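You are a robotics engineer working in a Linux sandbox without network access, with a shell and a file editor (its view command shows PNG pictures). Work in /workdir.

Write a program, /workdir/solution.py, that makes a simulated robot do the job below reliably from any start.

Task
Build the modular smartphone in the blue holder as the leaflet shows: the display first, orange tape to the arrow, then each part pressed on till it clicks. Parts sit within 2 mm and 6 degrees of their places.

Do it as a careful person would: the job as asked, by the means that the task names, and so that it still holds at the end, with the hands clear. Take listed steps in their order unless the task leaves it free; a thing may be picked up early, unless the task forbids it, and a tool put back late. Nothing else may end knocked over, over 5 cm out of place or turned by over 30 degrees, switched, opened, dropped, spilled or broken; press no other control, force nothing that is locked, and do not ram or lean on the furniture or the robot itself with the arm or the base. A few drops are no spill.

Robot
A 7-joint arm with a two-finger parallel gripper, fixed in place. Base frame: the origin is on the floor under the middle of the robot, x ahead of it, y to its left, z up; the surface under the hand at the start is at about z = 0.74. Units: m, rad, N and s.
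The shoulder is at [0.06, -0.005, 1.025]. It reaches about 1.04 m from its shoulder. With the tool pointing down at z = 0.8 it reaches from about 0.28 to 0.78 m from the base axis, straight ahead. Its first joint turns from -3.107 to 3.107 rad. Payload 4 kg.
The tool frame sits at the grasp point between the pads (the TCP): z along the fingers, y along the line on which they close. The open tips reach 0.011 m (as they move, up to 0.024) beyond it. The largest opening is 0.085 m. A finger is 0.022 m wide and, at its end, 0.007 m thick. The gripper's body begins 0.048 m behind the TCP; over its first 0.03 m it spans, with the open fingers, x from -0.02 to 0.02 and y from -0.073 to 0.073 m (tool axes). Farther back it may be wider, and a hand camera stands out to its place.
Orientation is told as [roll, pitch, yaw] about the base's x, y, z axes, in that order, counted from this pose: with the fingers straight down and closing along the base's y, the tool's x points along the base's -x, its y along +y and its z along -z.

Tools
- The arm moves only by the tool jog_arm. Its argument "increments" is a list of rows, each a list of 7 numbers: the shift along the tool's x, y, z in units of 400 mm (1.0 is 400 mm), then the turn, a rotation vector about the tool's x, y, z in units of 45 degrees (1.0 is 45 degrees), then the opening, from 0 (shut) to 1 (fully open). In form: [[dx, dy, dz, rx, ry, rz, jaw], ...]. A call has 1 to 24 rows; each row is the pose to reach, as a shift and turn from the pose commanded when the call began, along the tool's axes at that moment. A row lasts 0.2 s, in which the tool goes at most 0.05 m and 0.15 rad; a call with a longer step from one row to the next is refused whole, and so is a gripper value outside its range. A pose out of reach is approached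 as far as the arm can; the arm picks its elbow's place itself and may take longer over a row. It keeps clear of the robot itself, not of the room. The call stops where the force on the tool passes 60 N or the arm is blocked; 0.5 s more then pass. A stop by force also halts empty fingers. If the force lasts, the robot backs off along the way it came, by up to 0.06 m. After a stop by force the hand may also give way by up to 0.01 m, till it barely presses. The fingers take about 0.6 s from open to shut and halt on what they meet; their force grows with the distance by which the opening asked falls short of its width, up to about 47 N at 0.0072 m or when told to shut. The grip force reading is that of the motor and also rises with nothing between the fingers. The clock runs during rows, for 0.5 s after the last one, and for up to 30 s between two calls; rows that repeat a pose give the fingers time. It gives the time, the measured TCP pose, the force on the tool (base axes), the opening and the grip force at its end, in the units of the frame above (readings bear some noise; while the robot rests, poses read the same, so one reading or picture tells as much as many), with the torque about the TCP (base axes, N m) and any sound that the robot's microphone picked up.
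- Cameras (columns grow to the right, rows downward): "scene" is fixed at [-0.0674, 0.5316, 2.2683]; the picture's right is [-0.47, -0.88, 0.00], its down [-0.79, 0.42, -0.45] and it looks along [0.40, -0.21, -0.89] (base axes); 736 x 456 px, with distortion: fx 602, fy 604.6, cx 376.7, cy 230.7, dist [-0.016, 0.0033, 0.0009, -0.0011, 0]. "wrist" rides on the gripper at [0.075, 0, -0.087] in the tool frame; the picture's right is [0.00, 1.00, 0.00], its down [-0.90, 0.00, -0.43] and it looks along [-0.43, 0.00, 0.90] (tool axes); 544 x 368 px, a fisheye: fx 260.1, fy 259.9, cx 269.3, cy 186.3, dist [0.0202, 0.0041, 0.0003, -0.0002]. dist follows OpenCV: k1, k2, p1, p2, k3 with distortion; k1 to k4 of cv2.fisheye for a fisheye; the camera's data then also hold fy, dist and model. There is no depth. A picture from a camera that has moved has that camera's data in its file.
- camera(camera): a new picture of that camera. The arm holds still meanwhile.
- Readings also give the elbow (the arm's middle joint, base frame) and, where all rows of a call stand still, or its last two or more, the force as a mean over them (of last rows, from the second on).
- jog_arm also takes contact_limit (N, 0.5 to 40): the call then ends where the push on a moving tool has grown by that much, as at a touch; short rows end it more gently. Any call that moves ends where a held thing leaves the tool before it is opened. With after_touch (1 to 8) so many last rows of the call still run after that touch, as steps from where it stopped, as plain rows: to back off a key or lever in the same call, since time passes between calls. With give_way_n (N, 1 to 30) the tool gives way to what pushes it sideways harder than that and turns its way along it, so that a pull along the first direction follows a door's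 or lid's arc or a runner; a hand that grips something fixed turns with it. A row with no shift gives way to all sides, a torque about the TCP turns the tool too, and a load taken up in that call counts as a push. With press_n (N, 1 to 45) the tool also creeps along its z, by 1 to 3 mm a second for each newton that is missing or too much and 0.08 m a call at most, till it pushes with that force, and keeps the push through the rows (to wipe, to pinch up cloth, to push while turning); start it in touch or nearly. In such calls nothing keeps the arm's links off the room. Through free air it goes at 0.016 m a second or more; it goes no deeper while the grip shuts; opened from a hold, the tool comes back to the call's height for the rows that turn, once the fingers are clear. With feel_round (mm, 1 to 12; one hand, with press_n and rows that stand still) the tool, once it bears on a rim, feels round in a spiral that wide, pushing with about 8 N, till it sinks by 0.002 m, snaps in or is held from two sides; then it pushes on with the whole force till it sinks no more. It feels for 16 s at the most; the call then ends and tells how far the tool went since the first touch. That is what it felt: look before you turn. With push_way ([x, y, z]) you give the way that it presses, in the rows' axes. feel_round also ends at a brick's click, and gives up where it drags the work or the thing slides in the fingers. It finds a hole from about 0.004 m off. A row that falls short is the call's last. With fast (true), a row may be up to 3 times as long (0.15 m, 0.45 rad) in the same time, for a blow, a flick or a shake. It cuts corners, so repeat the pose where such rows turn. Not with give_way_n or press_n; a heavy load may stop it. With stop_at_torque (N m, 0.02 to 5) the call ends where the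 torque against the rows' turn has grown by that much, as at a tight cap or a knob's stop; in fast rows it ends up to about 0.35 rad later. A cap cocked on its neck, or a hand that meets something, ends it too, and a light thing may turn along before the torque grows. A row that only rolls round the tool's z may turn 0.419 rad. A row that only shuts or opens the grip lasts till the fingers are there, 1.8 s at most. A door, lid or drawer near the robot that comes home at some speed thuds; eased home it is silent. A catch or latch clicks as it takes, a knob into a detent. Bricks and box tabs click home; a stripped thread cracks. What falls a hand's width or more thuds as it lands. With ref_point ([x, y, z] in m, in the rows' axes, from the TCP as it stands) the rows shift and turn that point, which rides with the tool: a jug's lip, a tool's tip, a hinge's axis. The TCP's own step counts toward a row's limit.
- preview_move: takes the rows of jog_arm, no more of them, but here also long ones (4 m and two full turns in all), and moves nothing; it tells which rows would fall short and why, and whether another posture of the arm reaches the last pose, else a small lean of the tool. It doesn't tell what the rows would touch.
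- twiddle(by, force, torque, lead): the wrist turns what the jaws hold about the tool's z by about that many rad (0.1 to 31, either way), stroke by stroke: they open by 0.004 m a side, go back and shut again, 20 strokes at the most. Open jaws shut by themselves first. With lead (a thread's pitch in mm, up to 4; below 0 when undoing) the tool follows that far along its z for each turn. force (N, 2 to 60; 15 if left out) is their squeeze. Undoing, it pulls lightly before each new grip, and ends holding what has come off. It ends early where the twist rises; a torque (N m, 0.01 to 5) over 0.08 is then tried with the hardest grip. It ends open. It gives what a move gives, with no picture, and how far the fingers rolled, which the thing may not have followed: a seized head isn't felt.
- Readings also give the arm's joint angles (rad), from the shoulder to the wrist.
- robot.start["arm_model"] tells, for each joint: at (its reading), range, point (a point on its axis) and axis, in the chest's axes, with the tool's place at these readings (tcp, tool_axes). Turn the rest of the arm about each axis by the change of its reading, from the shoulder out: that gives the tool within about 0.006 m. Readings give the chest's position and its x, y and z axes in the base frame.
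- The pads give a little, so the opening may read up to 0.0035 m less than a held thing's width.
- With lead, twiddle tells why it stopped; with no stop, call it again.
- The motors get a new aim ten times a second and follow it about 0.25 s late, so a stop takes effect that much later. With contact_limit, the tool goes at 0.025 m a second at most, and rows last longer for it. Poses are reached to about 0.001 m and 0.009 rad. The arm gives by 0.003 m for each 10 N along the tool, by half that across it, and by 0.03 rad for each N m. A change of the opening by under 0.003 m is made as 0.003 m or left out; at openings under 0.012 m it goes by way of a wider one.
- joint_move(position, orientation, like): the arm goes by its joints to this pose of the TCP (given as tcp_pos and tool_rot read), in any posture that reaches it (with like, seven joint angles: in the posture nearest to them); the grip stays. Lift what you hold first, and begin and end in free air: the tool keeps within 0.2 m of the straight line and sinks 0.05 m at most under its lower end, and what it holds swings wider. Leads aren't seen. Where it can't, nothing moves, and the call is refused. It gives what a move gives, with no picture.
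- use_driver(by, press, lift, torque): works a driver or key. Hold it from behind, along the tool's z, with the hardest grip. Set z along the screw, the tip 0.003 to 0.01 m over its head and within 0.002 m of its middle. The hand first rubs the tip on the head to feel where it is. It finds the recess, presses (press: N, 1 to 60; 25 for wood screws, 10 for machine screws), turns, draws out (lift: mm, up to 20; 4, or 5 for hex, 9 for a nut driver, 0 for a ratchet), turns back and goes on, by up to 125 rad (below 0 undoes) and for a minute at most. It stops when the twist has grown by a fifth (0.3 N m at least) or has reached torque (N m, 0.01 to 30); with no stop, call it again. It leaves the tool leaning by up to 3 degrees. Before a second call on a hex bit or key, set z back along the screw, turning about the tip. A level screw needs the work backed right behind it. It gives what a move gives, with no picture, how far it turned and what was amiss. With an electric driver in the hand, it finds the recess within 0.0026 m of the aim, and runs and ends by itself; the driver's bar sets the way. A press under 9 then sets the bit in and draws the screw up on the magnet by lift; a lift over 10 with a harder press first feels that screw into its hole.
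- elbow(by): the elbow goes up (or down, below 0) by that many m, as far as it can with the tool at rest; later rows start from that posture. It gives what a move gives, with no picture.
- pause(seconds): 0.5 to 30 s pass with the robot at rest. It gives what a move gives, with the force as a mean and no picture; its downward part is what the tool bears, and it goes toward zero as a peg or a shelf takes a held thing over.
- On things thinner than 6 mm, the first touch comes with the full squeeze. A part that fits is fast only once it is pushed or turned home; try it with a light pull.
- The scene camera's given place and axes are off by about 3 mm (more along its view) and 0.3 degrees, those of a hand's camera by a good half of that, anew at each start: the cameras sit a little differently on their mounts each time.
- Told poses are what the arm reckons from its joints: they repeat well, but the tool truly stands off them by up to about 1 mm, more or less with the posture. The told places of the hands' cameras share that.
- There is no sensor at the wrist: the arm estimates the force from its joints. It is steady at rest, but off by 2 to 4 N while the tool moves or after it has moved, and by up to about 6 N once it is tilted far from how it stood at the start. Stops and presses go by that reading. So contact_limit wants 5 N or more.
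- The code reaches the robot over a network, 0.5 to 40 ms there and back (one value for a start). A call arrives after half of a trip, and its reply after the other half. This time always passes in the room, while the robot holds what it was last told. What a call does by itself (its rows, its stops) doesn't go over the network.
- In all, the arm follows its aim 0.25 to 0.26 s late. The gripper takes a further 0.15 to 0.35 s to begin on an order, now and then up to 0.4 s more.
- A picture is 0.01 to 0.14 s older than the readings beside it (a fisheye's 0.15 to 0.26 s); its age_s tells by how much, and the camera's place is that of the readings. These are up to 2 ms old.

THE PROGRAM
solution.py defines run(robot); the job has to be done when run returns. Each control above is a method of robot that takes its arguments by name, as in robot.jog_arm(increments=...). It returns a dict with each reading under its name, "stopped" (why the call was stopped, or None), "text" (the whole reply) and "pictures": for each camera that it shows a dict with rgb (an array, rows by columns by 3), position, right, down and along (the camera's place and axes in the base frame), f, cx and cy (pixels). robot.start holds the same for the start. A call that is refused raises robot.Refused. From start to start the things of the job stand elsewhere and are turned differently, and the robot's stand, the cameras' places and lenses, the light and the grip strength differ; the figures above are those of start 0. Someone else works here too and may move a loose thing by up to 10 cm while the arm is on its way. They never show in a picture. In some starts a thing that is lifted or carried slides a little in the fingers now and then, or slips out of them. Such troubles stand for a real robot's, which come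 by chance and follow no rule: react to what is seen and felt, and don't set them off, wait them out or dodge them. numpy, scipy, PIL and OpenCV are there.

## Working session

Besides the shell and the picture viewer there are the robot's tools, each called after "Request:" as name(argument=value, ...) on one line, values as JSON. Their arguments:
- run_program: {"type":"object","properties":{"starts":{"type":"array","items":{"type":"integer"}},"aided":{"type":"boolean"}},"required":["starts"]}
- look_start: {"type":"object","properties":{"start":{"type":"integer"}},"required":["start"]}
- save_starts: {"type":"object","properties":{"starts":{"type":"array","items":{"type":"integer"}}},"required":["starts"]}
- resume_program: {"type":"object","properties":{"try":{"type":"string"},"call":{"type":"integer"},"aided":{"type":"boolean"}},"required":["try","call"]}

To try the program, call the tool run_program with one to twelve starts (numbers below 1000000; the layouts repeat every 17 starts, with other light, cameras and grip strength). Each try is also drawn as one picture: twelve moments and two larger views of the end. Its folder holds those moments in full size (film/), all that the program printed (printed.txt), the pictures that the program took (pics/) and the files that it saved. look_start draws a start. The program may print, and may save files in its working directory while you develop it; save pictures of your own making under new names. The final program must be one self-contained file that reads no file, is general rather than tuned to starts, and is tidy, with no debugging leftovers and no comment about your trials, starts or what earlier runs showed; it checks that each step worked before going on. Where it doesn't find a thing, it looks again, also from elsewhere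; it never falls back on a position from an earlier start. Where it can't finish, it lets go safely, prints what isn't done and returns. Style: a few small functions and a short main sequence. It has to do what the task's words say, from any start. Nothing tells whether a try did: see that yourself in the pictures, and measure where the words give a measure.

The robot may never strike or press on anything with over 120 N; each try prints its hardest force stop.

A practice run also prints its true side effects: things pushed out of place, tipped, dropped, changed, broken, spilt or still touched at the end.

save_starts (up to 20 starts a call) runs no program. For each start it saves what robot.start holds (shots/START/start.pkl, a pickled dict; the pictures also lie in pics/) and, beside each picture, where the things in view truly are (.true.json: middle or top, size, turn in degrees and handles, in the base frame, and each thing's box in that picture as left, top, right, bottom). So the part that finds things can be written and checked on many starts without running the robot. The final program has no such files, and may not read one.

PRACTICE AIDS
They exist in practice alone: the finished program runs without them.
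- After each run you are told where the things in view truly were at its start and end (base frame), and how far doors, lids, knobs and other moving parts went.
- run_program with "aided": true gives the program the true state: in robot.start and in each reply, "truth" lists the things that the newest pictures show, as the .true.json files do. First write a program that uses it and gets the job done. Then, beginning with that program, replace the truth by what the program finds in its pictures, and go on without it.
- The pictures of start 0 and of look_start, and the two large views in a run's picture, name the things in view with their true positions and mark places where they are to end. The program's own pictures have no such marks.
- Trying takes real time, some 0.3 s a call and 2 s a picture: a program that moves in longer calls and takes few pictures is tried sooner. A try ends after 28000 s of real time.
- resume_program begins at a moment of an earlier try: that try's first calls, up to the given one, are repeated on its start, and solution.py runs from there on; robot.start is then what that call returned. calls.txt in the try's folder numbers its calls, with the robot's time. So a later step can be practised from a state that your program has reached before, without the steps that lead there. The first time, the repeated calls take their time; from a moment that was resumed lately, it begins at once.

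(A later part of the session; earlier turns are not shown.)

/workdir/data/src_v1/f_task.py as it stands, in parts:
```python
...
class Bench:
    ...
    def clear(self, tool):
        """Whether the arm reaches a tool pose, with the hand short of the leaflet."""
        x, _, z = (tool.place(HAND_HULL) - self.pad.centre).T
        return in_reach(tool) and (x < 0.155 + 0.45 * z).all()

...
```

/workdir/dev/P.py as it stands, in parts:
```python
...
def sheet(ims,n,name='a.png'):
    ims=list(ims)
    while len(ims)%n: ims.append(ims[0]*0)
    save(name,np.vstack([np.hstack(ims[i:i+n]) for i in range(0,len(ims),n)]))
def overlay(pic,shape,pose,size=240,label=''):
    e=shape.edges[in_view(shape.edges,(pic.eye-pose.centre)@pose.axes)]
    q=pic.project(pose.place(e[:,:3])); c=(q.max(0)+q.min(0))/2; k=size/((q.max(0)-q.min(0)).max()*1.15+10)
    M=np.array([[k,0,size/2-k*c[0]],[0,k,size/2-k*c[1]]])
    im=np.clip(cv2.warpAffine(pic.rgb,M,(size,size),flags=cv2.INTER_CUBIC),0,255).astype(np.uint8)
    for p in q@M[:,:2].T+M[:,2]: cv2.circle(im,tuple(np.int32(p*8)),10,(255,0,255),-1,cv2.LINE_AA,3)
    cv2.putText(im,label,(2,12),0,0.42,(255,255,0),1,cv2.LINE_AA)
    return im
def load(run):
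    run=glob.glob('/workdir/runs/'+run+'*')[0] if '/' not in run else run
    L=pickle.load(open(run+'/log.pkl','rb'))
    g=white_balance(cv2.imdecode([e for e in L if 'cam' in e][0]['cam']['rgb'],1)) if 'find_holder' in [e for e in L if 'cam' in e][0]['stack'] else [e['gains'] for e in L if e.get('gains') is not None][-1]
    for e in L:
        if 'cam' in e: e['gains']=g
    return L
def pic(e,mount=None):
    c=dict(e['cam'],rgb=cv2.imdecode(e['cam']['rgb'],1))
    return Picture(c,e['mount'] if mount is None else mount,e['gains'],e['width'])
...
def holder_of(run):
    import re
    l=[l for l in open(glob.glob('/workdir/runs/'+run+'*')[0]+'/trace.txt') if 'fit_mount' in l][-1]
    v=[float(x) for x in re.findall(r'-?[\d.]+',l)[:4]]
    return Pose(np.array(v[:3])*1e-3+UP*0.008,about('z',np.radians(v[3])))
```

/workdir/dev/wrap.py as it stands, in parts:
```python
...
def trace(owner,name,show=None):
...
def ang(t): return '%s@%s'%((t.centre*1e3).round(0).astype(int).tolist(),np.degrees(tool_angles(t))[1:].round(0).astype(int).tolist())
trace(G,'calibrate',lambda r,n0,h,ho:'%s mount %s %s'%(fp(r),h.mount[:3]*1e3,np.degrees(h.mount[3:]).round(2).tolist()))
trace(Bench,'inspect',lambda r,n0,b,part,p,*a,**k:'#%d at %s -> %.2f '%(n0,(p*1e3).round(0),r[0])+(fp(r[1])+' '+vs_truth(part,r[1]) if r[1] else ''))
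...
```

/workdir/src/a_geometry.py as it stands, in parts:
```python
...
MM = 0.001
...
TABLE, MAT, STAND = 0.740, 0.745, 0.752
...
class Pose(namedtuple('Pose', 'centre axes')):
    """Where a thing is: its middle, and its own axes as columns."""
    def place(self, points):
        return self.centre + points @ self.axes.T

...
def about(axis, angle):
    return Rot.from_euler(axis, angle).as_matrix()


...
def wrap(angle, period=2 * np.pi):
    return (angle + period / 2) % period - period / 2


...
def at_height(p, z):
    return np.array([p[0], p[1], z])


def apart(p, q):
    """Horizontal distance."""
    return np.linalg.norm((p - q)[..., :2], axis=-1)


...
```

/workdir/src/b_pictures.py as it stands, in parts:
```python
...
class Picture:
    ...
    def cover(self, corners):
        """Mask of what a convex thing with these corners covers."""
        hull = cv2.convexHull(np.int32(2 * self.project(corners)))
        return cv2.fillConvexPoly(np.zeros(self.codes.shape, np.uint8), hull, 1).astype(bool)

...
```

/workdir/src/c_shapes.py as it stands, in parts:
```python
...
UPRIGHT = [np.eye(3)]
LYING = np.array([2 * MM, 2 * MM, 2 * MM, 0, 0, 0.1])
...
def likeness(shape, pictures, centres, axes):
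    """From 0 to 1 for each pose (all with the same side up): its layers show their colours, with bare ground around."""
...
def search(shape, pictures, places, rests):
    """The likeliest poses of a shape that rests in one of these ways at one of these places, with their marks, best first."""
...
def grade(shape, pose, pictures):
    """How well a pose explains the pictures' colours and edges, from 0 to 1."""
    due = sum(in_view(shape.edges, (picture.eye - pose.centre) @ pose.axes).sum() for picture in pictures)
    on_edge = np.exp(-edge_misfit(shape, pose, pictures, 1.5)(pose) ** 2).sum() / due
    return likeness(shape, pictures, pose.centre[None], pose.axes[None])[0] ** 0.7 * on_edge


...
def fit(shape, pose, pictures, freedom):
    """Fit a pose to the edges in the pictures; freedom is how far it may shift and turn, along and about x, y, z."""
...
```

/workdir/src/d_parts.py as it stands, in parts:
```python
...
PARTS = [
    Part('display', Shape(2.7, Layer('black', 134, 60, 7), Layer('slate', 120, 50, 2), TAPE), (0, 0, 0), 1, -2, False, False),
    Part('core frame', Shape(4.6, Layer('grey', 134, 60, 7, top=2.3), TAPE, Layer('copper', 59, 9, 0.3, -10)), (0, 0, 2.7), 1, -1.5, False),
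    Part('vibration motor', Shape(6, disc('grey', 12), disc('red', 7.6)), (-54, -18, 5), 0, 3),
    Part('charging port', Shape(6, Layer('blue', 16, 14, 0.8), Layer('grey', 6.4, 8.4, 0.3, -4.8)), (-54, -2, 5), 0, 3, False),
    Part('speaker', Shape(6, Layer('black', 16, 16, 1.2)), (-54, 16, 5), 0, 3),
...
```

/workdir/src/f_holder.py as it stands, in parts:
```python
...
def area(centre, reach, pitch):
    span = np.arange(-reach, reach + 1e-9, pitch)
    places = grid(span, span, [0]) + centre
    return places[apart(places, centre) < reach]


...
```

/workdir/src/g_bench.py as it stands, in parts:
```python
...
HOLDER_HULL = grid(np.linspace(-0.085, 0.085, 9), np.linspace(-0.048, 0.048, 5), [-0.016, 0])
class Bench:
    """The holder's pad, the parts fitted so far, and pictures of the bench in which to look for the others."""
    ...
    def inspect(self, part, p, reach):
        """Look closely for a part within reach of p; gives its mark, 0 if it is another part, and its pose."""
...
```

View /workdir/view/leaf0.png

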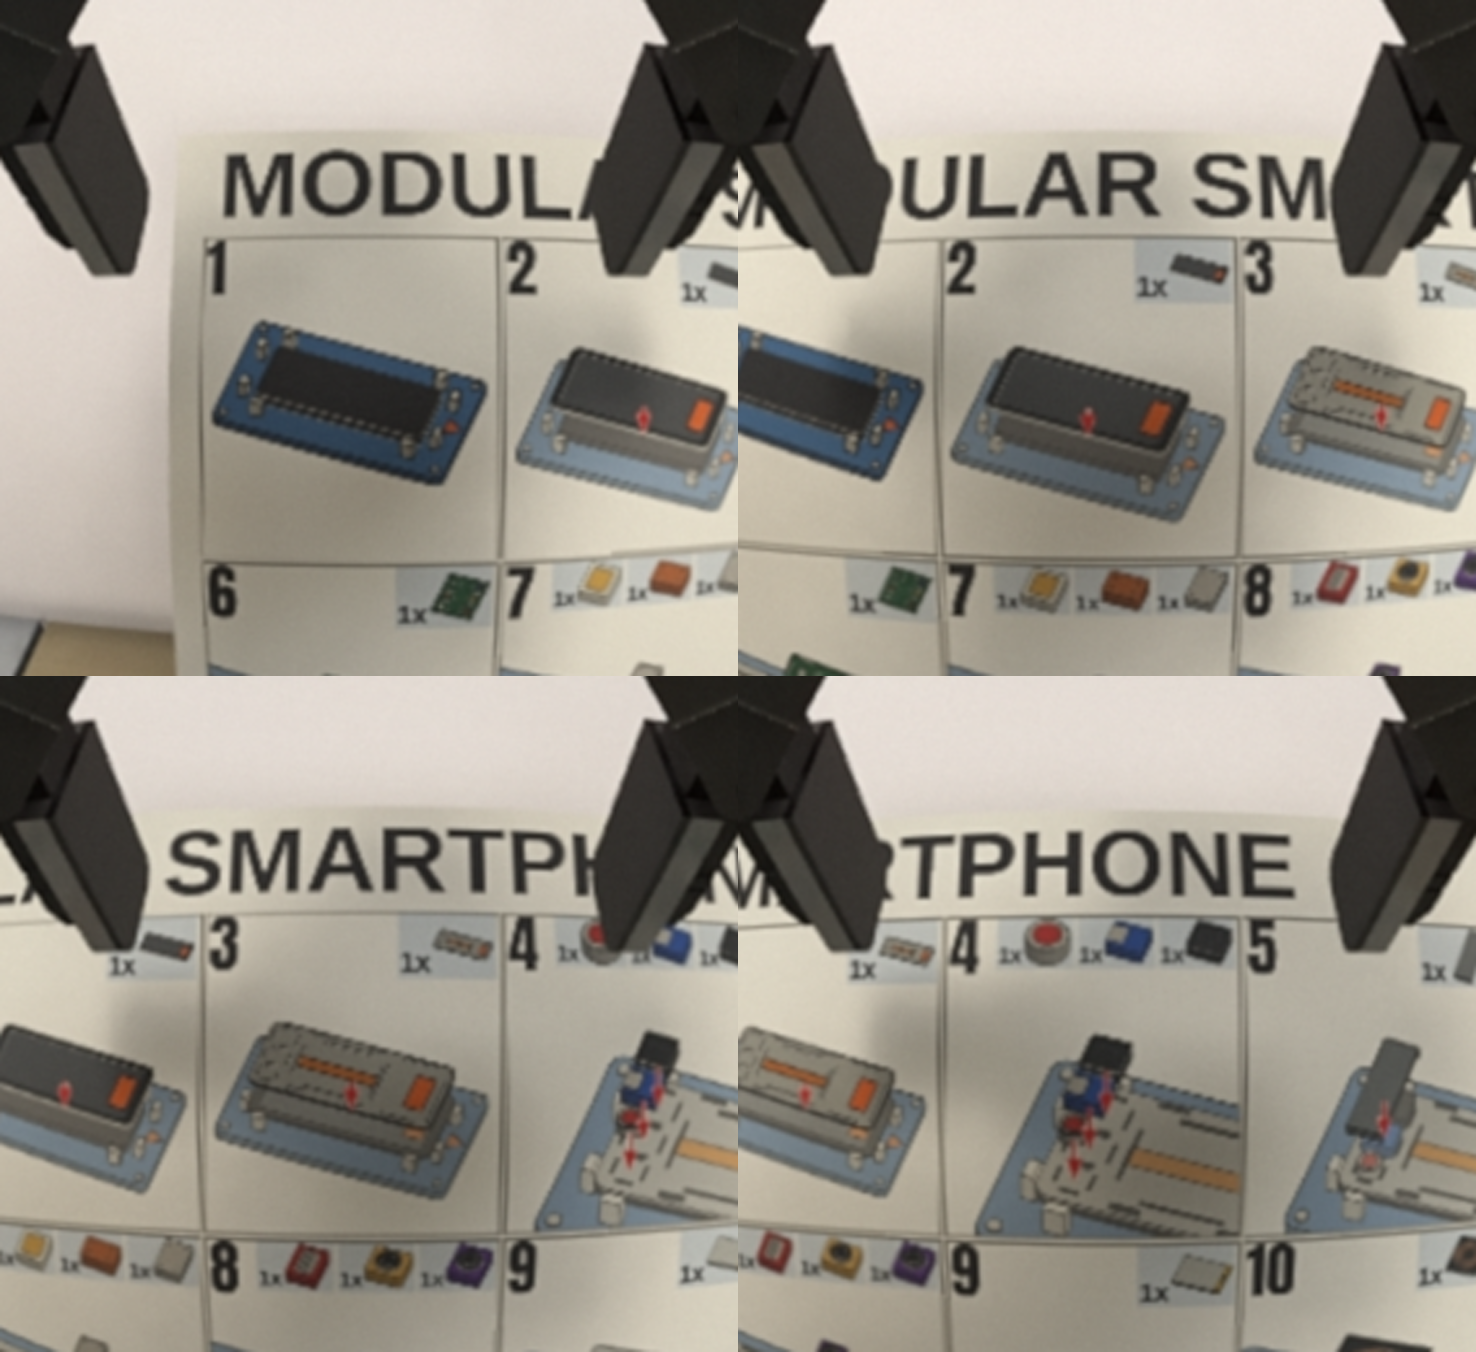

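```bash
cd /workdir && for r in 025 026 027 028; do echo "-- $r"; grep -v "^ *inspect\|rival" runs/${r}_start29/trace.txt | cut -c1-190 | head -24; done; python3 -c "
import json
for t in json.load(open('shots/0/pics/000_scene.true.json'))[:3]: print(t)
"; ls runs/019_start29 | head -20
```

```text
-- 025
  plan [674, -45, 771]@[0, 210] -> [687, 140, 799]@[0, 180] w14 
  take True e [ 0.2  0.3 -0.2] w 13.5 F 43
  carry True w 13.5 F 43
   truth [('lens r', [0.686, 0.139, 0.784], -167.0, 0), ('lens r', [0.803, 0.156, 0.742], 177.0, 0)]
try [2.4 0.2 0. ] 32.0 h 1.3 [1.6 0.5 1.3] [-6.6, 0.2, 19.8] 0
try [2.  0.2 0. ] 32.0 h 1.2 [1.6 0.4 1.2] [-4.2, 0.6, 19.4] 0
try [1.6 0.2 0. ] 32.0 h 1.2 [1.3 0.3 1.2] [-3.7, -0.5, 15.7] 0
try [1.2 0.2 0. ] 32.0 h 1.2 [0.9 0.2 1.2] [-2.9, -0.6, 17.3] 0
try [0.8 0.2 0. ] 32.0 h 1.2 [ 1.  -0.2  1.2] [-2.5, -0.1, 15.3] 0
try [0.4 0.2 0. ] 32.0 h 1.1 [0.7 0.5 1.1] [-0.2, 0.2, 18.6] 0
try [0.  0.2 0. ] 32.0 h 1.3 [0.4 0.1 1.3] [-1.1, -0.3, 18.0] 0
try [-0.4  0.2  0. ] 32.0 h 1.3 [0.2 0.1 1.3] [-0.4, 0.0, 16.0] 0
     #130 press t=1438  snap [686.2 140.  799.3] [-1.5, -0.9, 5.9]
try [-0.8  0.2  0. ] 32.0 h 0.2 [-0.1  0.4  0.2] [-1.5, -0.9, 5.9] 1
   truth [('lens r', [0.685, 0.14, 0.776], -135.0, 0), ('lens r', [0.803, 0.156, 0.742], 177.0, 0)]
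  plan [807, 157, 768]@[15, 180] -> [706, 140, 801]@[15, 180] w14 
  take False e [0.4 0.4 2.9] w 6.0 F 0
  carry False w 6.0 F 0
   truth [('lens r', [0.806, 0.151, 0.742], 177.0, 0)]
try [-0.2  0.9  0. ] 22.0 h -1.1 [ 0.1  1.  -1.1] [0.2, -0.8, 26.9] 1
try [-0.6  0.9  0. ] 22.0 h -1.1 [-0.1  1.3 -1.1] [-0.8, -0.2, 34.2] 1
try [0.2 0.9 0. ] 22.0 h -2.1 [ 1.2 -1.9 -2.1] [1.0, -3.6, 38.4] 1
     #228 press t=1530 stopped in row 2: the held thing left the tool; the commanded pose is now the measured one  [699.5 157.2 800.4] [-2.0, -0.9, 2.5]
try [-0.2  0.5  0. ] 22.0 h -1.6 [ 1.  -1.5 -1.6] [4.1, -17.9, 8.1] 1
-- 026
  plan [674, -45, 771]@[0, 210] -> [703, 140, 799]@[0, 180] w14 
  take True e [-0.4 -0.   0. ] w 13.5 F 43
  carry True w 13.5 F 43
0 -3 from [-2.8 -0.2  4.1] F[-0.1 -1.   2.4] to [-2.5 -0.2  1.3] [-0.8, -1.1, 10.3] 0
0 -2.2 from [-2.5 -0.1  3.9] F[-1.   0.2  1.6] to [-2.6  0.4  1.5] [-3.0, 0.0, 10.5] 0
0 -1.5 from [-1.2 -0.1  4.2] F[-1.4 -0.8 -0.1] to [-1.2  0.1  1.4] [-0.8, 0.2, 10.1] 0
0 -0.8 from [-0.4  0.1  3.9] F[-1.3  0.7  0.4] to [-0.6 -0.2  1.3] [-1.7, 0.5, 7.3] 0
0 0 from [ 0.1 -0.1  4.1] F[-0.2  0.5  1.5] to [ 0.3 -0.1  1.4] [-0.2, 0.1, 8.0] 0
0 0.8 from [ 0.7 -0.4  4.3] F[0.3 0.9 0.7] to [0.7 0.1 1.4] [-1.6, 0.2, 7.3] 0
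0 1.5 from [ 1.8 -0.3  4.1] F[-1.6  0.6  0. ] to [1.1 0.1 1.4] [-4.7, 0.3, 7.0] 0
0 2.2 from [2.1 0.1 4. ] F[0.1 0.4 1.2] to [ 1.1 -0.1  1.4] [-3.9, 0.4, 8.0] 0
0 3 from [ 2.6 -0.3  4.4] F[-1.2  2.1  2. ] to [ 2.9 -0.4  1.5] [-0.8, 1.0, 9.2] 0
1 -3 from [ 0.3 -3.2  4. ] F[-0.8  1.3  1.2] to [ 0.3 -3.   1.6] [2.1, 0.9, 8.5] 0
1 -2.2 from [ 0.  -2.5  4.2] F[-0.8 -1.   0.9] to [ 0.1 -2.3  1.6] [-0.3, -0.9, 7.2] 0
1 -1.5 from [-0.5 -0.5  3.1] F[-0.6  0.7  1.6] to [ 0.1 -1.   1.3] [-3.2, 1.3, 9.1] 0
1 -0.8 from [-0.2 -0.7  3.9] F[-0.9  0.2  1.5] to [ 0.1 -0.7  1.4] [-2.3, 2.5, 9.7] 0
1 0 from [0.1 0.7 4.4] F[-0.4 -0.8  2.2] to [ 0.1 -0.4  1.4] [-2.0, -0.3, 10.4] 0
1 0.8 from [-0.3  1.   3.8] F[-0.2  0.1  1.3] to [-0.1  0.7  1.4] [0.5, -1.6, 8.5] 0
1 1.5 from [0.2 1.2 4.2] F[-1.1 -1.3  1.6] to [-0.1  1.3  1.4] [-1.6, -1.9, 8.2] 0
1 2.2 from [0.  2.1 4.1] F[-1.4 -1.1  1.4] to [0.  1.5 1.4] [0.6, -2.7, 8.0] 0
1 3 from [0.1 4.7 3.7] F[-1.2 -1.2  1.3] to [0.2 3.  1.5] [-1.0, -0.8, 9.5] 0
  press F5 -> 1.5 | [0.3 0.5 1.8]1 [0.1 0.1 1.6]3 [0.1 0.1 1.5]6 [0. -0.  1.5]8 [-0.1 0.1 1.7]2
slide 0 1 [0.3 -0.  1.6] F[-2. -0.3 4.8] [0.5 -0.  1.5] F[-2.5 -0.3 5.1] [0.8 0.1 1.5] F[-3.4 -1.  5.6] [1.2 0.2 1.4] F[-4.8 -0.5 6. ] [1.2 0.1 1.4] F[-4.6 -0.6 5.9] [1.4 0.1 1.5] F[-5.2 -0.
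slide 0 -1 [1.4 0.1 1.5] F[-5.2 -0.7 6. ] [1.1 0.1 1.3] F[-3.2 -0.3 5.5] [1. 0.1 1.3] F[-3.4 -0.5 5.6] [1. 0.1 1.3] F[-3. -0.5 5.6] [0.8 0.1 1.3] F[-2.3 -1.  5.4] [0.6 0.1 1.5] F[-1.1 -0.3 4
-- 027
  plan [674, -45, 771]@[0, 210] -> [703, 140, 799]@[0, 180] w14 
  take True e [0.2 0.5 0.4] w 13.5 F 43
  carry True w 13.5 F 42
[-0.2  0.3  0. ] to [-0.2  0.3  1.1] [0.6, -0.7, 38.2] 0
[-0.7  0.3  0. ] to [-0.2  0.3  1.2] [-0.7, -1.2, 40.0] 0
[0.3 0.3 0. ] to [0.9 0.5 0.9] [-0.7, 0.0, 39.6] 0
[-1.2  0.3  0. ] to [-0.6  0.2  0.9] [-1.1, -1.5, 37.9] 0
[-0.2 -0.2  0. ] to [ 0.  -0.2  0.9] [-1.0, -0.6, 40.4] 0
[-0.7 -0.2  0. ] to [-0.4 -0.1  1. ] [-0.3, -1.7, 40.4] 0
[ 0.3 -0.2  0. ] to [0.9 0.1 0.7] [-1.4, -1.1, 37.8] 0
[-1.2 -0.2  0. ] to [-0.9 -0.1  0.9] [2.1, 1.7, 39.4] 0
[-0.2  0.8  0. ] to [0.  0.7 0.8] [0.1, -1.5, 38.1] 0
[-0.7  0.8  0. ] to [-0.6  0.4  0.8] [-1.8, -3.1, 42.2] 0
[0.3 0.8 0. ] to [0.4 1.1 0.9] [-1.2, -2.2, 40.8] 0
[-1.2  0.8  0. ] to [-0.9  0.6  0.8] [2.0, -1.0, 40.5] 0
-- 028
  plan [674, -45, 771]@[0, 210] -> [703, 140, 799]@[0, 180] w14 
  take True e [-0.   0.3 -0.3] w 13.5 F 43
  carry True w 13.5 F 43
3 to [-0.3  0.7  1. ] [-1.1, 0.9, 41.9] 0 ([0.702, 0.139, 0.777], -170.0)
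5 to [-0.3  0.5  0.9] [-2.9, 0.4, 41.4] 0 ([0.702, 0.14, 0.777], -172.0)
7 to [-0.4  0.4  0.9] [-1.3, -1.1, 41.3] 0 ([0.701, 0.14, 0.777], -174.0)
     #121 press t=1428  snap [702.1 139.9 798.9] [0.2, 0.2, 32.5]
9 to [ 0.2 -0.1  0.9] [0.3, -0.5, 29.0] 1 ([0.702, 0.14, 0.776], -176.0)
calls.txt
film
film.png
log.pkl
pics
printed.txt
solution.py
trace.txtTraceback (most recent call last):
  File "<string>", line 3, in <module>
    for t in json.load(open('shots/0/pics/000_scene.true.json'))[:3]: print(t)
             ~~~~~~~~~~~~~~~~~~~~~~~~~~~~~~~~~~~~~~~~~~~~~~~~~~~^^^^
KeyError: slice(None, 3, None)
```

```bash
cd /workdir && cat > dev/t40.py <<'E'
import glob,pickle,sys,numpy as np
np.set_printoptions(suppress=True,precision=0)
NAMES=dict(zip(['display','core frame','vibration motor','charging port','speaker','module bracket','logic board','SIM holder','radio shield','processor shield','earpiece','zoom camera','wide camera','battery','charging coil','back shell','camera bezel','first lens ring','second lens ring'],['display module','core frame','vibration motor','charging port module','speaker module','module bracket','logic board','sim holder','radio shield','processor shield','earpiece module','zoom camera','wide camera','slim battery','charging coil','teal back shell','camera bezel','lens ring','lens ring']))
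names=set()
for d in sorted(glob.glob('runs/'+sys.argv[1]+'*')):
    try: L=pickle.load(open(d+'/log.pkl','rb'))
    except Exception: continue
    last={}; handled=set()
    for e in L:
        if e.get('part'): handled.add(NAMES[e['part']])
        if 'cam' not in e: continue
        for t in e.get('truth') or []:
            names.add(t['name'])
            if t['name'] in handled or t['name']=='lens ring' or 'centre' not in t: continue
            c=np.array(t['centre'])*1e3
            if t['name'] in last and np.linalg.norm(c-last[t['name']])>2.5: print(d,e['n'],e['part'],'|',t['name'],last[t['name']],'->',c)
            last[t['name']]=c
print(names)
E
python3 dev/t40.py '01[689]' | cut -c1-600 | tail -40
```

```text
runs/019_start23 658 SIM holder | processor shield [544. -43. 754.] -> [544. -46. 754.]
runs/019_start23 658 SIM holder | radio shield [597. 114. 754.] -> [597. 111. 754.]
runs/019_start23 658 SIM holder | wide camera [598.  10. 754.] -> [598.   7. 754.]
runs/019_start23 658 SIM holder | zoom camera [599. -42. 754.] -> [599. -45. 754.]
{'pink game button', 'spares board', 'logic board', 'button parts board', 'repair leaflet', 'knurled case screw', 'camera bezel', 'lens ring', 'phone leaflet', 'module parts board', 'display module', 'orange stick module', 'processor shield', 'radio shield', 'zoom camera', 'direction pad', 'earpiece module', 'small menu button', 'purple game button', 'yellow front cover', 'teal back shell', 'vibration motor', 'module bracket', 'wide camera', 'charging coil', 'cracked display', 'teal thumb cap', 'slim battery', 'housing parts board', 'core frame', 'speaker module', 'sim holder', 'new display', 
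```

```bash
cd /workdir && python3 -c "
import json,glob
d=json.load(open('shots/0/pics/000_scene.true.json')); print(d.keys())
names={}
for f in glob.glob('shots/*/pics/*.true.json'):
    d=json.load(open(f))
    for k,v in d.items():
        if isinstance(v,list):
            for t in v:
                if isinstance(t,dict) and 'name' in t: names[t['name']]=t
for n,t in names.items():
    if 'hold' in n and 'sim' not in n or 'board' in n or 'leaf' in n or 'jig' in n or 'nest' in n: print(t)
"; python3 dev/t40.py '01[689]' | tail -1 | cut -c580-1600
```

```text
dict_keys(['time_s', 'things'])
{'name': 'logic board', 'centre': [0.47, 0.268, 0.753], 'size': [0.041, 0.052, 0.003], 'yaw': -89.0, 'tilt': 0, 'foot_top_z': [0.752, 0.755]}
e button', 'logic board', 'vibration motor'}
```

```bash
cd /workdir && python3 - <<'E'
import glob,pickle,numpy as np
seen={}
for d in sorted(glob.glob('runs/01[89]*')):
    L=pickle.load(open(d+'/log.pkl','rb'))
    for e in L:
        for t in (e.get('truth') or []):
            seen.setdefault(t['name'],t)
print(sorted(seen))
for n in seen:
    if any(k in n for k in ('board','leaflet','jig','holder','nest','fix')): print(seen[n])
E
```

```text
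['button parts board', 'camera bezel', 'charging coil', 'charging port module', 'core frame', 'cracked display', 'direction pad', 'display module', 'earpiece module', 'housing parts board', 'knurled case screw', 'lens ring', 'logic board', 'module bracket', 'module parts board', 'new display', 'orange stick module', 'phone leaflet', 'pink game button', 'processor shield', 'purple game button', 'radio shield', 'repair leaflet', 'sim holder', 'slim battery', 'small menu button', 'spares board', 'speaker module', 'teal back shell', 'teal thumb cap', 'vibration motor', 'wide camera', 'yellow front cover', 'zoom camera']
{'name': 'logic board', 'centre': [0.47, 0.268, 0.753], 'size': [0.041, 0.052, 0.003], 'yaw': -89.0, 'tilt': 0, 'foot_top_z': [0.752, 0.755]}
{'name': 'sim holder', 'centre': [0.52, -0.038, 0.754], 'size': [0.012, 0.014, 0.005], 'yaw': -82.0, 'tilt': 0, 'foot_top_z': [0.752, 0.757]}
{'name': 'phone leaflet', 'centre': [0.908, 0.236, 0.873], 'size': [0.42, 0.193, 0.265], 'yaw': -95.0, 'tilt': 0, 'foot_top_z': [0.74, 1.005]}
{'name': 'module parts board', 'centre': [0.638, 0.036, 0.748], 'size': [0.21, 0.25, 0.016], 'yaw': -89.0, 'tilt': 0, 'foot_top_z': [0.74, 0.756]}
{'name': 'housing parts board', 'centre': [0.629, 0.454, 0.749], 'size': [0.226, 0.29, 0.018], 'yaw': -91.0, 'tilt': 0, 'foot_top_z': [0.74, 0.758]}
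{'name': 'spares board', 'centre': [0.66, -0.225, 0.749], 'size': [0.2, 0.29, 0.019], 'yaw': -90.0, 'tilt': 0, 'foot_top_z': [0.74, 0.759]}
{'name': 'repair leaflet', 'centre': [0.939, -0.41, 0.873], 'size': [0.42, 0.193, 0.265], 'yaw': -90.0, 'tilt': 0, 'foot_top_z': [0.74, 1.005]}
{'name': 'button parts board', 'centre': [0.61, 0.668, 0.742], 'size': [0.2, 0.23, 0.005], 'yaw': -90.0, 'tilt': 0, 'foot_top_z': [0.74, 0.745]}
```

```bash
cd /workdir && cat dev/t30.py; grep -h "inspect" runs/01[89]*/trace.txt | grep -v "t0 err.*tilt 0)" | cut -c1-150 | head -70
```

```text
from P import *
import os
from multiprocessing import Pool
GT=pickle.load(open('/workdir/data/gt018.pkl','rb'))
def bench_of(run,L):
    b=Bench.__new__(Bench); H=holder_of(run); b.pad=Pose(H.centre,about('z',-np.pi/2)); b.fitted=0; b.emptied=[]
    b.pictures=[pic(e) for e in cams(L,'survey')]
    for p in b.pictures: p.holder=p.cover(b.pad.place(HOLDER_HULL))
    return b
def ang(t): return '%d/%d'%tuple(np.degrees(tool_angles(t))[1:].round(0))
def one(n):
    run='018_start%d'%n; L=load(run); b=bench_of(run,L); out=[]
    for k,part in enumerate(PARTS[:18]):
        if (run,part.name) not in GT: out.append('-'); continue
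        gt=Pose(*GT[(run,part.name)]); t0=time.time(); b.fitted=k
        G=list(islice(b.guesses(part,b.pictures,UPRIGHT,False),6)) if os.environ.get('G') else [gt.centre+[0.004,-0.003,0.002]]; t1=time.time()
        rank=[i for i,g in enumerate(G) if apart(g,gt.centre)<0.02]
        close=[pic(e) for e in cams(L,'inspect',part.name)][::-1]
        b.close_views=lambda p,s:close
        m,pose=b.inspect(part,G[rank[0]] if rank else gt.centre,0.02); t2=time.time()
        w=plan(b,part,pose,[]) if pose else None; t3=time.time()
        out.append('%s %.2f%s %s%s'%(rank[0] if rank else 'X',m,'' if pose and pose.tilt<0.01 and apart(pose.centre,gt.centre)<0.0006 and (part.turnable or abs(wrap(pose.yaw-gt.yaw))<0.03) else ' BAD',ang(w.take) if w else '','' if w and w.seats else ' ASIDE'))
        b.emptied.append(gt.centre)
    return out
if __name__=='__main__':
    R=Pool(2).map(one,[int(a) for a in sys.argv[1:]])
    for k,part in enumerate(PARTS[:18]): print('%-10s'%part.name[:10],' | '.join(r[k] for r in R))
   inspect #338 at [470. 269. 752.] -> 0.58 [468.6 268.3 750.7] y-89.1 t180 err [-1.4  0.3 -2.3] y-0.1 (tilt 0)
   inspect #384 at [475. 146. 760.] -> 0.72 [456.3 152.7 739.7] y-25.6 t180 
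   inspect #419 at [431. 150. 752.] -> 0.16 [491.8 127.5 756.2] y-149.0 t180 err [-4.2  9.5 12.2] y41.0 (tilt 174)
   inspect #428 at [496. 119. 742.] -> 0.77 [495.8 119.2 741.8] y169.6 t172 err [-0.2  1.2 -2.2] y-0.4 (tilt 174)
   inspect #102 at [682. 249. 752.] -> 0.62 [673.6 272.1 761.3] y-89.3 t3 err [-0.4 -0.9  0.3] y-0.3 (tilt 3)
   inspect #577 at [583. 315. 752.] -> 0.62 [568.8 331.8 745.6] y-85.9 t8 err [-1.2 -0.2  0.6] y0.1 (tilt 9)
   inspect #655 at [597.  61. 755.] -> 0.74 [596.7  67.1 749.7] y-80.0 t121 err [-1.3 -0.9 -1.3] y9.0 (tilt 43)
   inspect #691 at [574. 244. 749.] -> 0.75 [575.4 243.5 746.6] y68.5 t90 err [-0.6 -0.5  0.6] y88.5 (tilt 90)
   inspect #242 at [534. -23. 756.] -> 0.69 [534.9 -12.7 750.9] y32.4 t90 err [ 0.9  0.3 -0.1] y43.4 (tilt 90)
   inspect #612 at [524. -74. 755.] -> 0.50 [524.2 -71.3 744.3] y169.0 t90 err [ 0.2 -3.3 -6.7] y90.0 (tilt 50)
   inspect #629 at [524. -71. 744.] -> 0.55 [523.5 -66.8 748.2] y-101.4 t63 err [ 0.5  0.2 -2.8] y-0.4 (tilt 47)
   inspect #774 at [579. -83. 747.] -> 0.56 [579.6 -84.7 749.7] y80.8 t90 err [ 5.6  0.3 -4.3] y1.8 (tilt 0)
   inspect #1149 at [703. 140. 776.] -> 0.53 [705.6 138.8 773.2] y147.4 t90 err [ 1.6  7.8 -2.8] y-50.6 (tilt 16)
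   inspect #348 at [515. 333. 753.] -> 0.59 [515.3 333.4 751.5] y-90.0 t180 err [ 0.3  0.4 -1.5] y-0.0 (tilt 0)
   inspect #378 at [526. 196. 766.] -> 0.67 [502.5 205.2 741.2] y-111.8 t180 err [0.5 0.2 0.2] y-179.8 (tilt 180)
   inspect #412 at [526. 196. 760.] -> 0.20 [515.3 207.7 751.3] y178.2 t180 err [ 8.3  4.7 10.3] y-159.8 (tilt 0)
   inspect #795 at [546. -72. 746.] -> 0.54 [548.3 -74.3 750.3] y-17.4 t90 err [ 5.3 -0.3 -3.7] y-89.4 (tilt 0)
```

```bash
cd /workdir && cat > dev/t41.py <<'E'
# offline re-run of logged inspect calls: t41.py 'glob' [filter regex]
from P import *
import re,os
from multiprocessing import Pool
def cases(pat,flt=''):
    out=[]
    for d in sorted(glob.glob('/workdir/runs/'+pat+'*')):
        if not os.path.exists(d+'/trace.txt'): continue
        part=None
        for l in open(d+'/trace.txt'):
            if l.startswith('=='): part=l[3:l.index('#')].strip()
            m=re.match(r'\s*inspect #(\d+) at \[(.*?)\]',l)
            if m and part and re.search(flt,d.split('/')[-1]+' '+part+' '+l): out.append((d,part,int(m[1]),np.array(m[2].split(),float)*MM,l.strip()))
    return out
LC={}
def setup(case):
    d,name,n,p,line=case
    if d not in LC: LC.clear(); LC[d]=load(d)
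    L=LC[d]; k=[q.name for q in PARTS].index(name)
    l=[l for l in open(d+'/trace.txt') if l.strip().startswith('calibrate')][-1]; v=[float(x) for x in re.findall(r'-?[\d.]+',l)[:4]]
    b=Bench.__new__(Bench); b.pad=Pose(np.array(v[:3])*MM,about('z',np.radians(v[3]))); b.fitted=k; b.emptied=[]
    E=[e for e in L if 'cam' in e and e['n']>n and 'inspect' in e['stack']][:3]
    close=[pic(e) for e in E][::-1]
    for q in close: q.holder=q.cover(b.pad.place(HOLDER_HULL))
    b.close=close; b.close_views=lambda *a:close
    T=[t for e in E for t in e.get('truth') or [] if t['name']==NAMES[k]]
    t=min(T,key=lambda t:apart(np.array(t['centre']),p)) if T else None
    return b,PARTS[k],p,t
def one(case):
    b,part,p,t=setup(case); t0=time.time()
    m,pose=b.inspect(part,p,0.02 if t is None or apart(np.array(t['centre']),p)<0.015 else 0.04)
    s='%s %s #%d %.1fs: %.2f'%(case[0][-11:],part.name[:9],case[2],time.time()-t0,m); bad=t is not None and apart(np.array(t['centre']),p)<0.04
    if pose and t:
        e=(pose.centre-t['centre'])*1e3; y=np.degrees(wrap(pose.yaw-np.radians(t['yaw']),np.pi if part.turnable else 2*np.pi))
        bad=np.abs(e).max()>2.4 or abs(np.degrees(pose.tilt)-t['tilt'])>8 or (t['tilt']<5 and not part.shape.round and abs(y)>3 and part.name!='speaker')
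        s+=' err %s y%.0f t%.0f/%d'%(e.round(1),y,np.degrees(pose.tilt),t['tilt'])
    elif pose: bad=m>0.4; s+=' ghost'
    return bad or (t is not None and pose is not None and m<0.5),s
if __name__=='__main__':
    C=cases(sys.argv[1],sys.argv[2] if len(sys.argv)>2 else '')
    R=Pool(2).map(one,C,chunksize=4)
    for bad,s in R:
        if bad or os.environ.get('V'): print('BAD' if bad else '   ',s)
    print(len(R),'cases',sum(r[0] for r in R),'bad')
E
export OMP_NUM_THREADS=1; cd dev; cat > t42.py <<'E'
from t41 import *
ims=[]
for c in cases('019','(18 logic.*#338|31 logic.*#348|29 zoom.*#774|31 zoom.*#795)'):
    b,part,p,t=setup(c); shape=part.shape
    gt=Pose(np.array(t['centre'])+[0.0005,0,0.0005],about('z',np.radians(t['yaw'])))
    gt=fit(shape,gt,b.close,LYING); print(c[1],'gt',grade(shape,gt,b.close),likeness(shape,b.close,gt.centre[None],gt.axes[None]))
    for z,rests in ((p[2]-shape.size[2]/2,shape.rests),(STAND,UPRIGHT)):
        print('  ',[(round(m,2),((q.centre-gt.centre)*1e3).round(0).tolist(),round(np.degrees(wrap(q.yaw-gt.yaw))),round(np.degrees(q.tilt))) for m,q in search(shape,b.close,area(at_height(p,z),0.02+shape.size.max()/4,shape.pitch),rests)[:4]])
    ims+=[overlay(q,shape,gt) for q in b.close]
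sheet(ims,6)
E
python3 t42.py
```

```text
logic board gt 0.5915463792801915 [0.74]
   [(np.float64(0.39), [1.0, -1.0, -1.0], 171, 180), (np.float64(0.24), [5.0, 1.0, -0.0], -18, 180), (np.float64(0.24), [5.0, -3.0, -0.0], 74, 180), (np.float64(0.21), [11.0, 2.0, -1.0], -106, 180)]
   [(np.float64(0.59), [-0.0, -0.0, 0.0], 0, 0), (np.float64(0.29), [1.0, -0.0, 0.0], 180, 0), (np.float64(0.16), [8.0, -2.0, 1.0], -81, 0), (np.float64(0.13), [11.0, 10.0, 0.0], 69, 0)]
zoom camera gt 0.8213442306694119 [0.97]
   [(np.float64(0.51), [5.0, -1.0, -3.0], 2, 90), (np.float64(0.49), [4.0, -0.0, -6.0], 93, 90), (np.float64(0.49), [4.0, -0.0, -5.0], -90, 90), (np.float64(0.47), [5.0, -1.0, -4.0], 179, 90)]
   [(np.float64(0.83), [-0.0, -0.0, -0.0], 0, 0), (np.float64(0.82), [0.0, -0.0, 0.0], 179, 0), (np.float64(0.77), [-0.0, -0.0, -0.0], 86, 0), (np.float64(0.77), [-0.0, -0.0, -0.0], -94, 0)]
logic board gt 0.6133499534397345 [0.78]
   [(np.float64(0.53), [-0.0, 0.0, -2.0], 0, 180), (np.float64(0.27), [6.0, -0.0, -3.0], -85, 180), (np.float64(0.21), [4.0, 3.0, -0.0], -152, 180), (np.float64(0.16), [-8.0, 0.0, 2.0], 106, 180)]
   [(np.float64(0.61), [-0.0, -0.0, -0.0], 0, 0), (np.float64(0.36), [-0.0, -0.0, -0.0], 180, 0), (np.float64(0.18), [5.0, 0.0, -0.0], -89, 0), (np.float64(0.13), [9.0, 9.0, -2.0], 70, 0)]
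zoom camera gt 0.7511229007878208 [0.91]
   [(np.float64(0.45), [5.0, -1.0, -6.0], 101, 90), (np.float64(0.45), [5.0, -2.0, -3.0], 3, 90), (np.float64(0.45), [5.0, -1.0, -4.0], -92, 90), (np.float64(0.44), [4.0, -0.0, -8.0], 102, 90)]
   [(np.float64(0.75), [-0.0, -0.0, -0.0], 0, 0), (np.float64(0.68), [-0.0, 0.0, 0.0], -93, 0), (np.float64(0.66), [-0.0, 0.0, -0.0], 102, 0), (np.float64(0.22), [6.0, -1.0, -5.0], 18, 0)]
```

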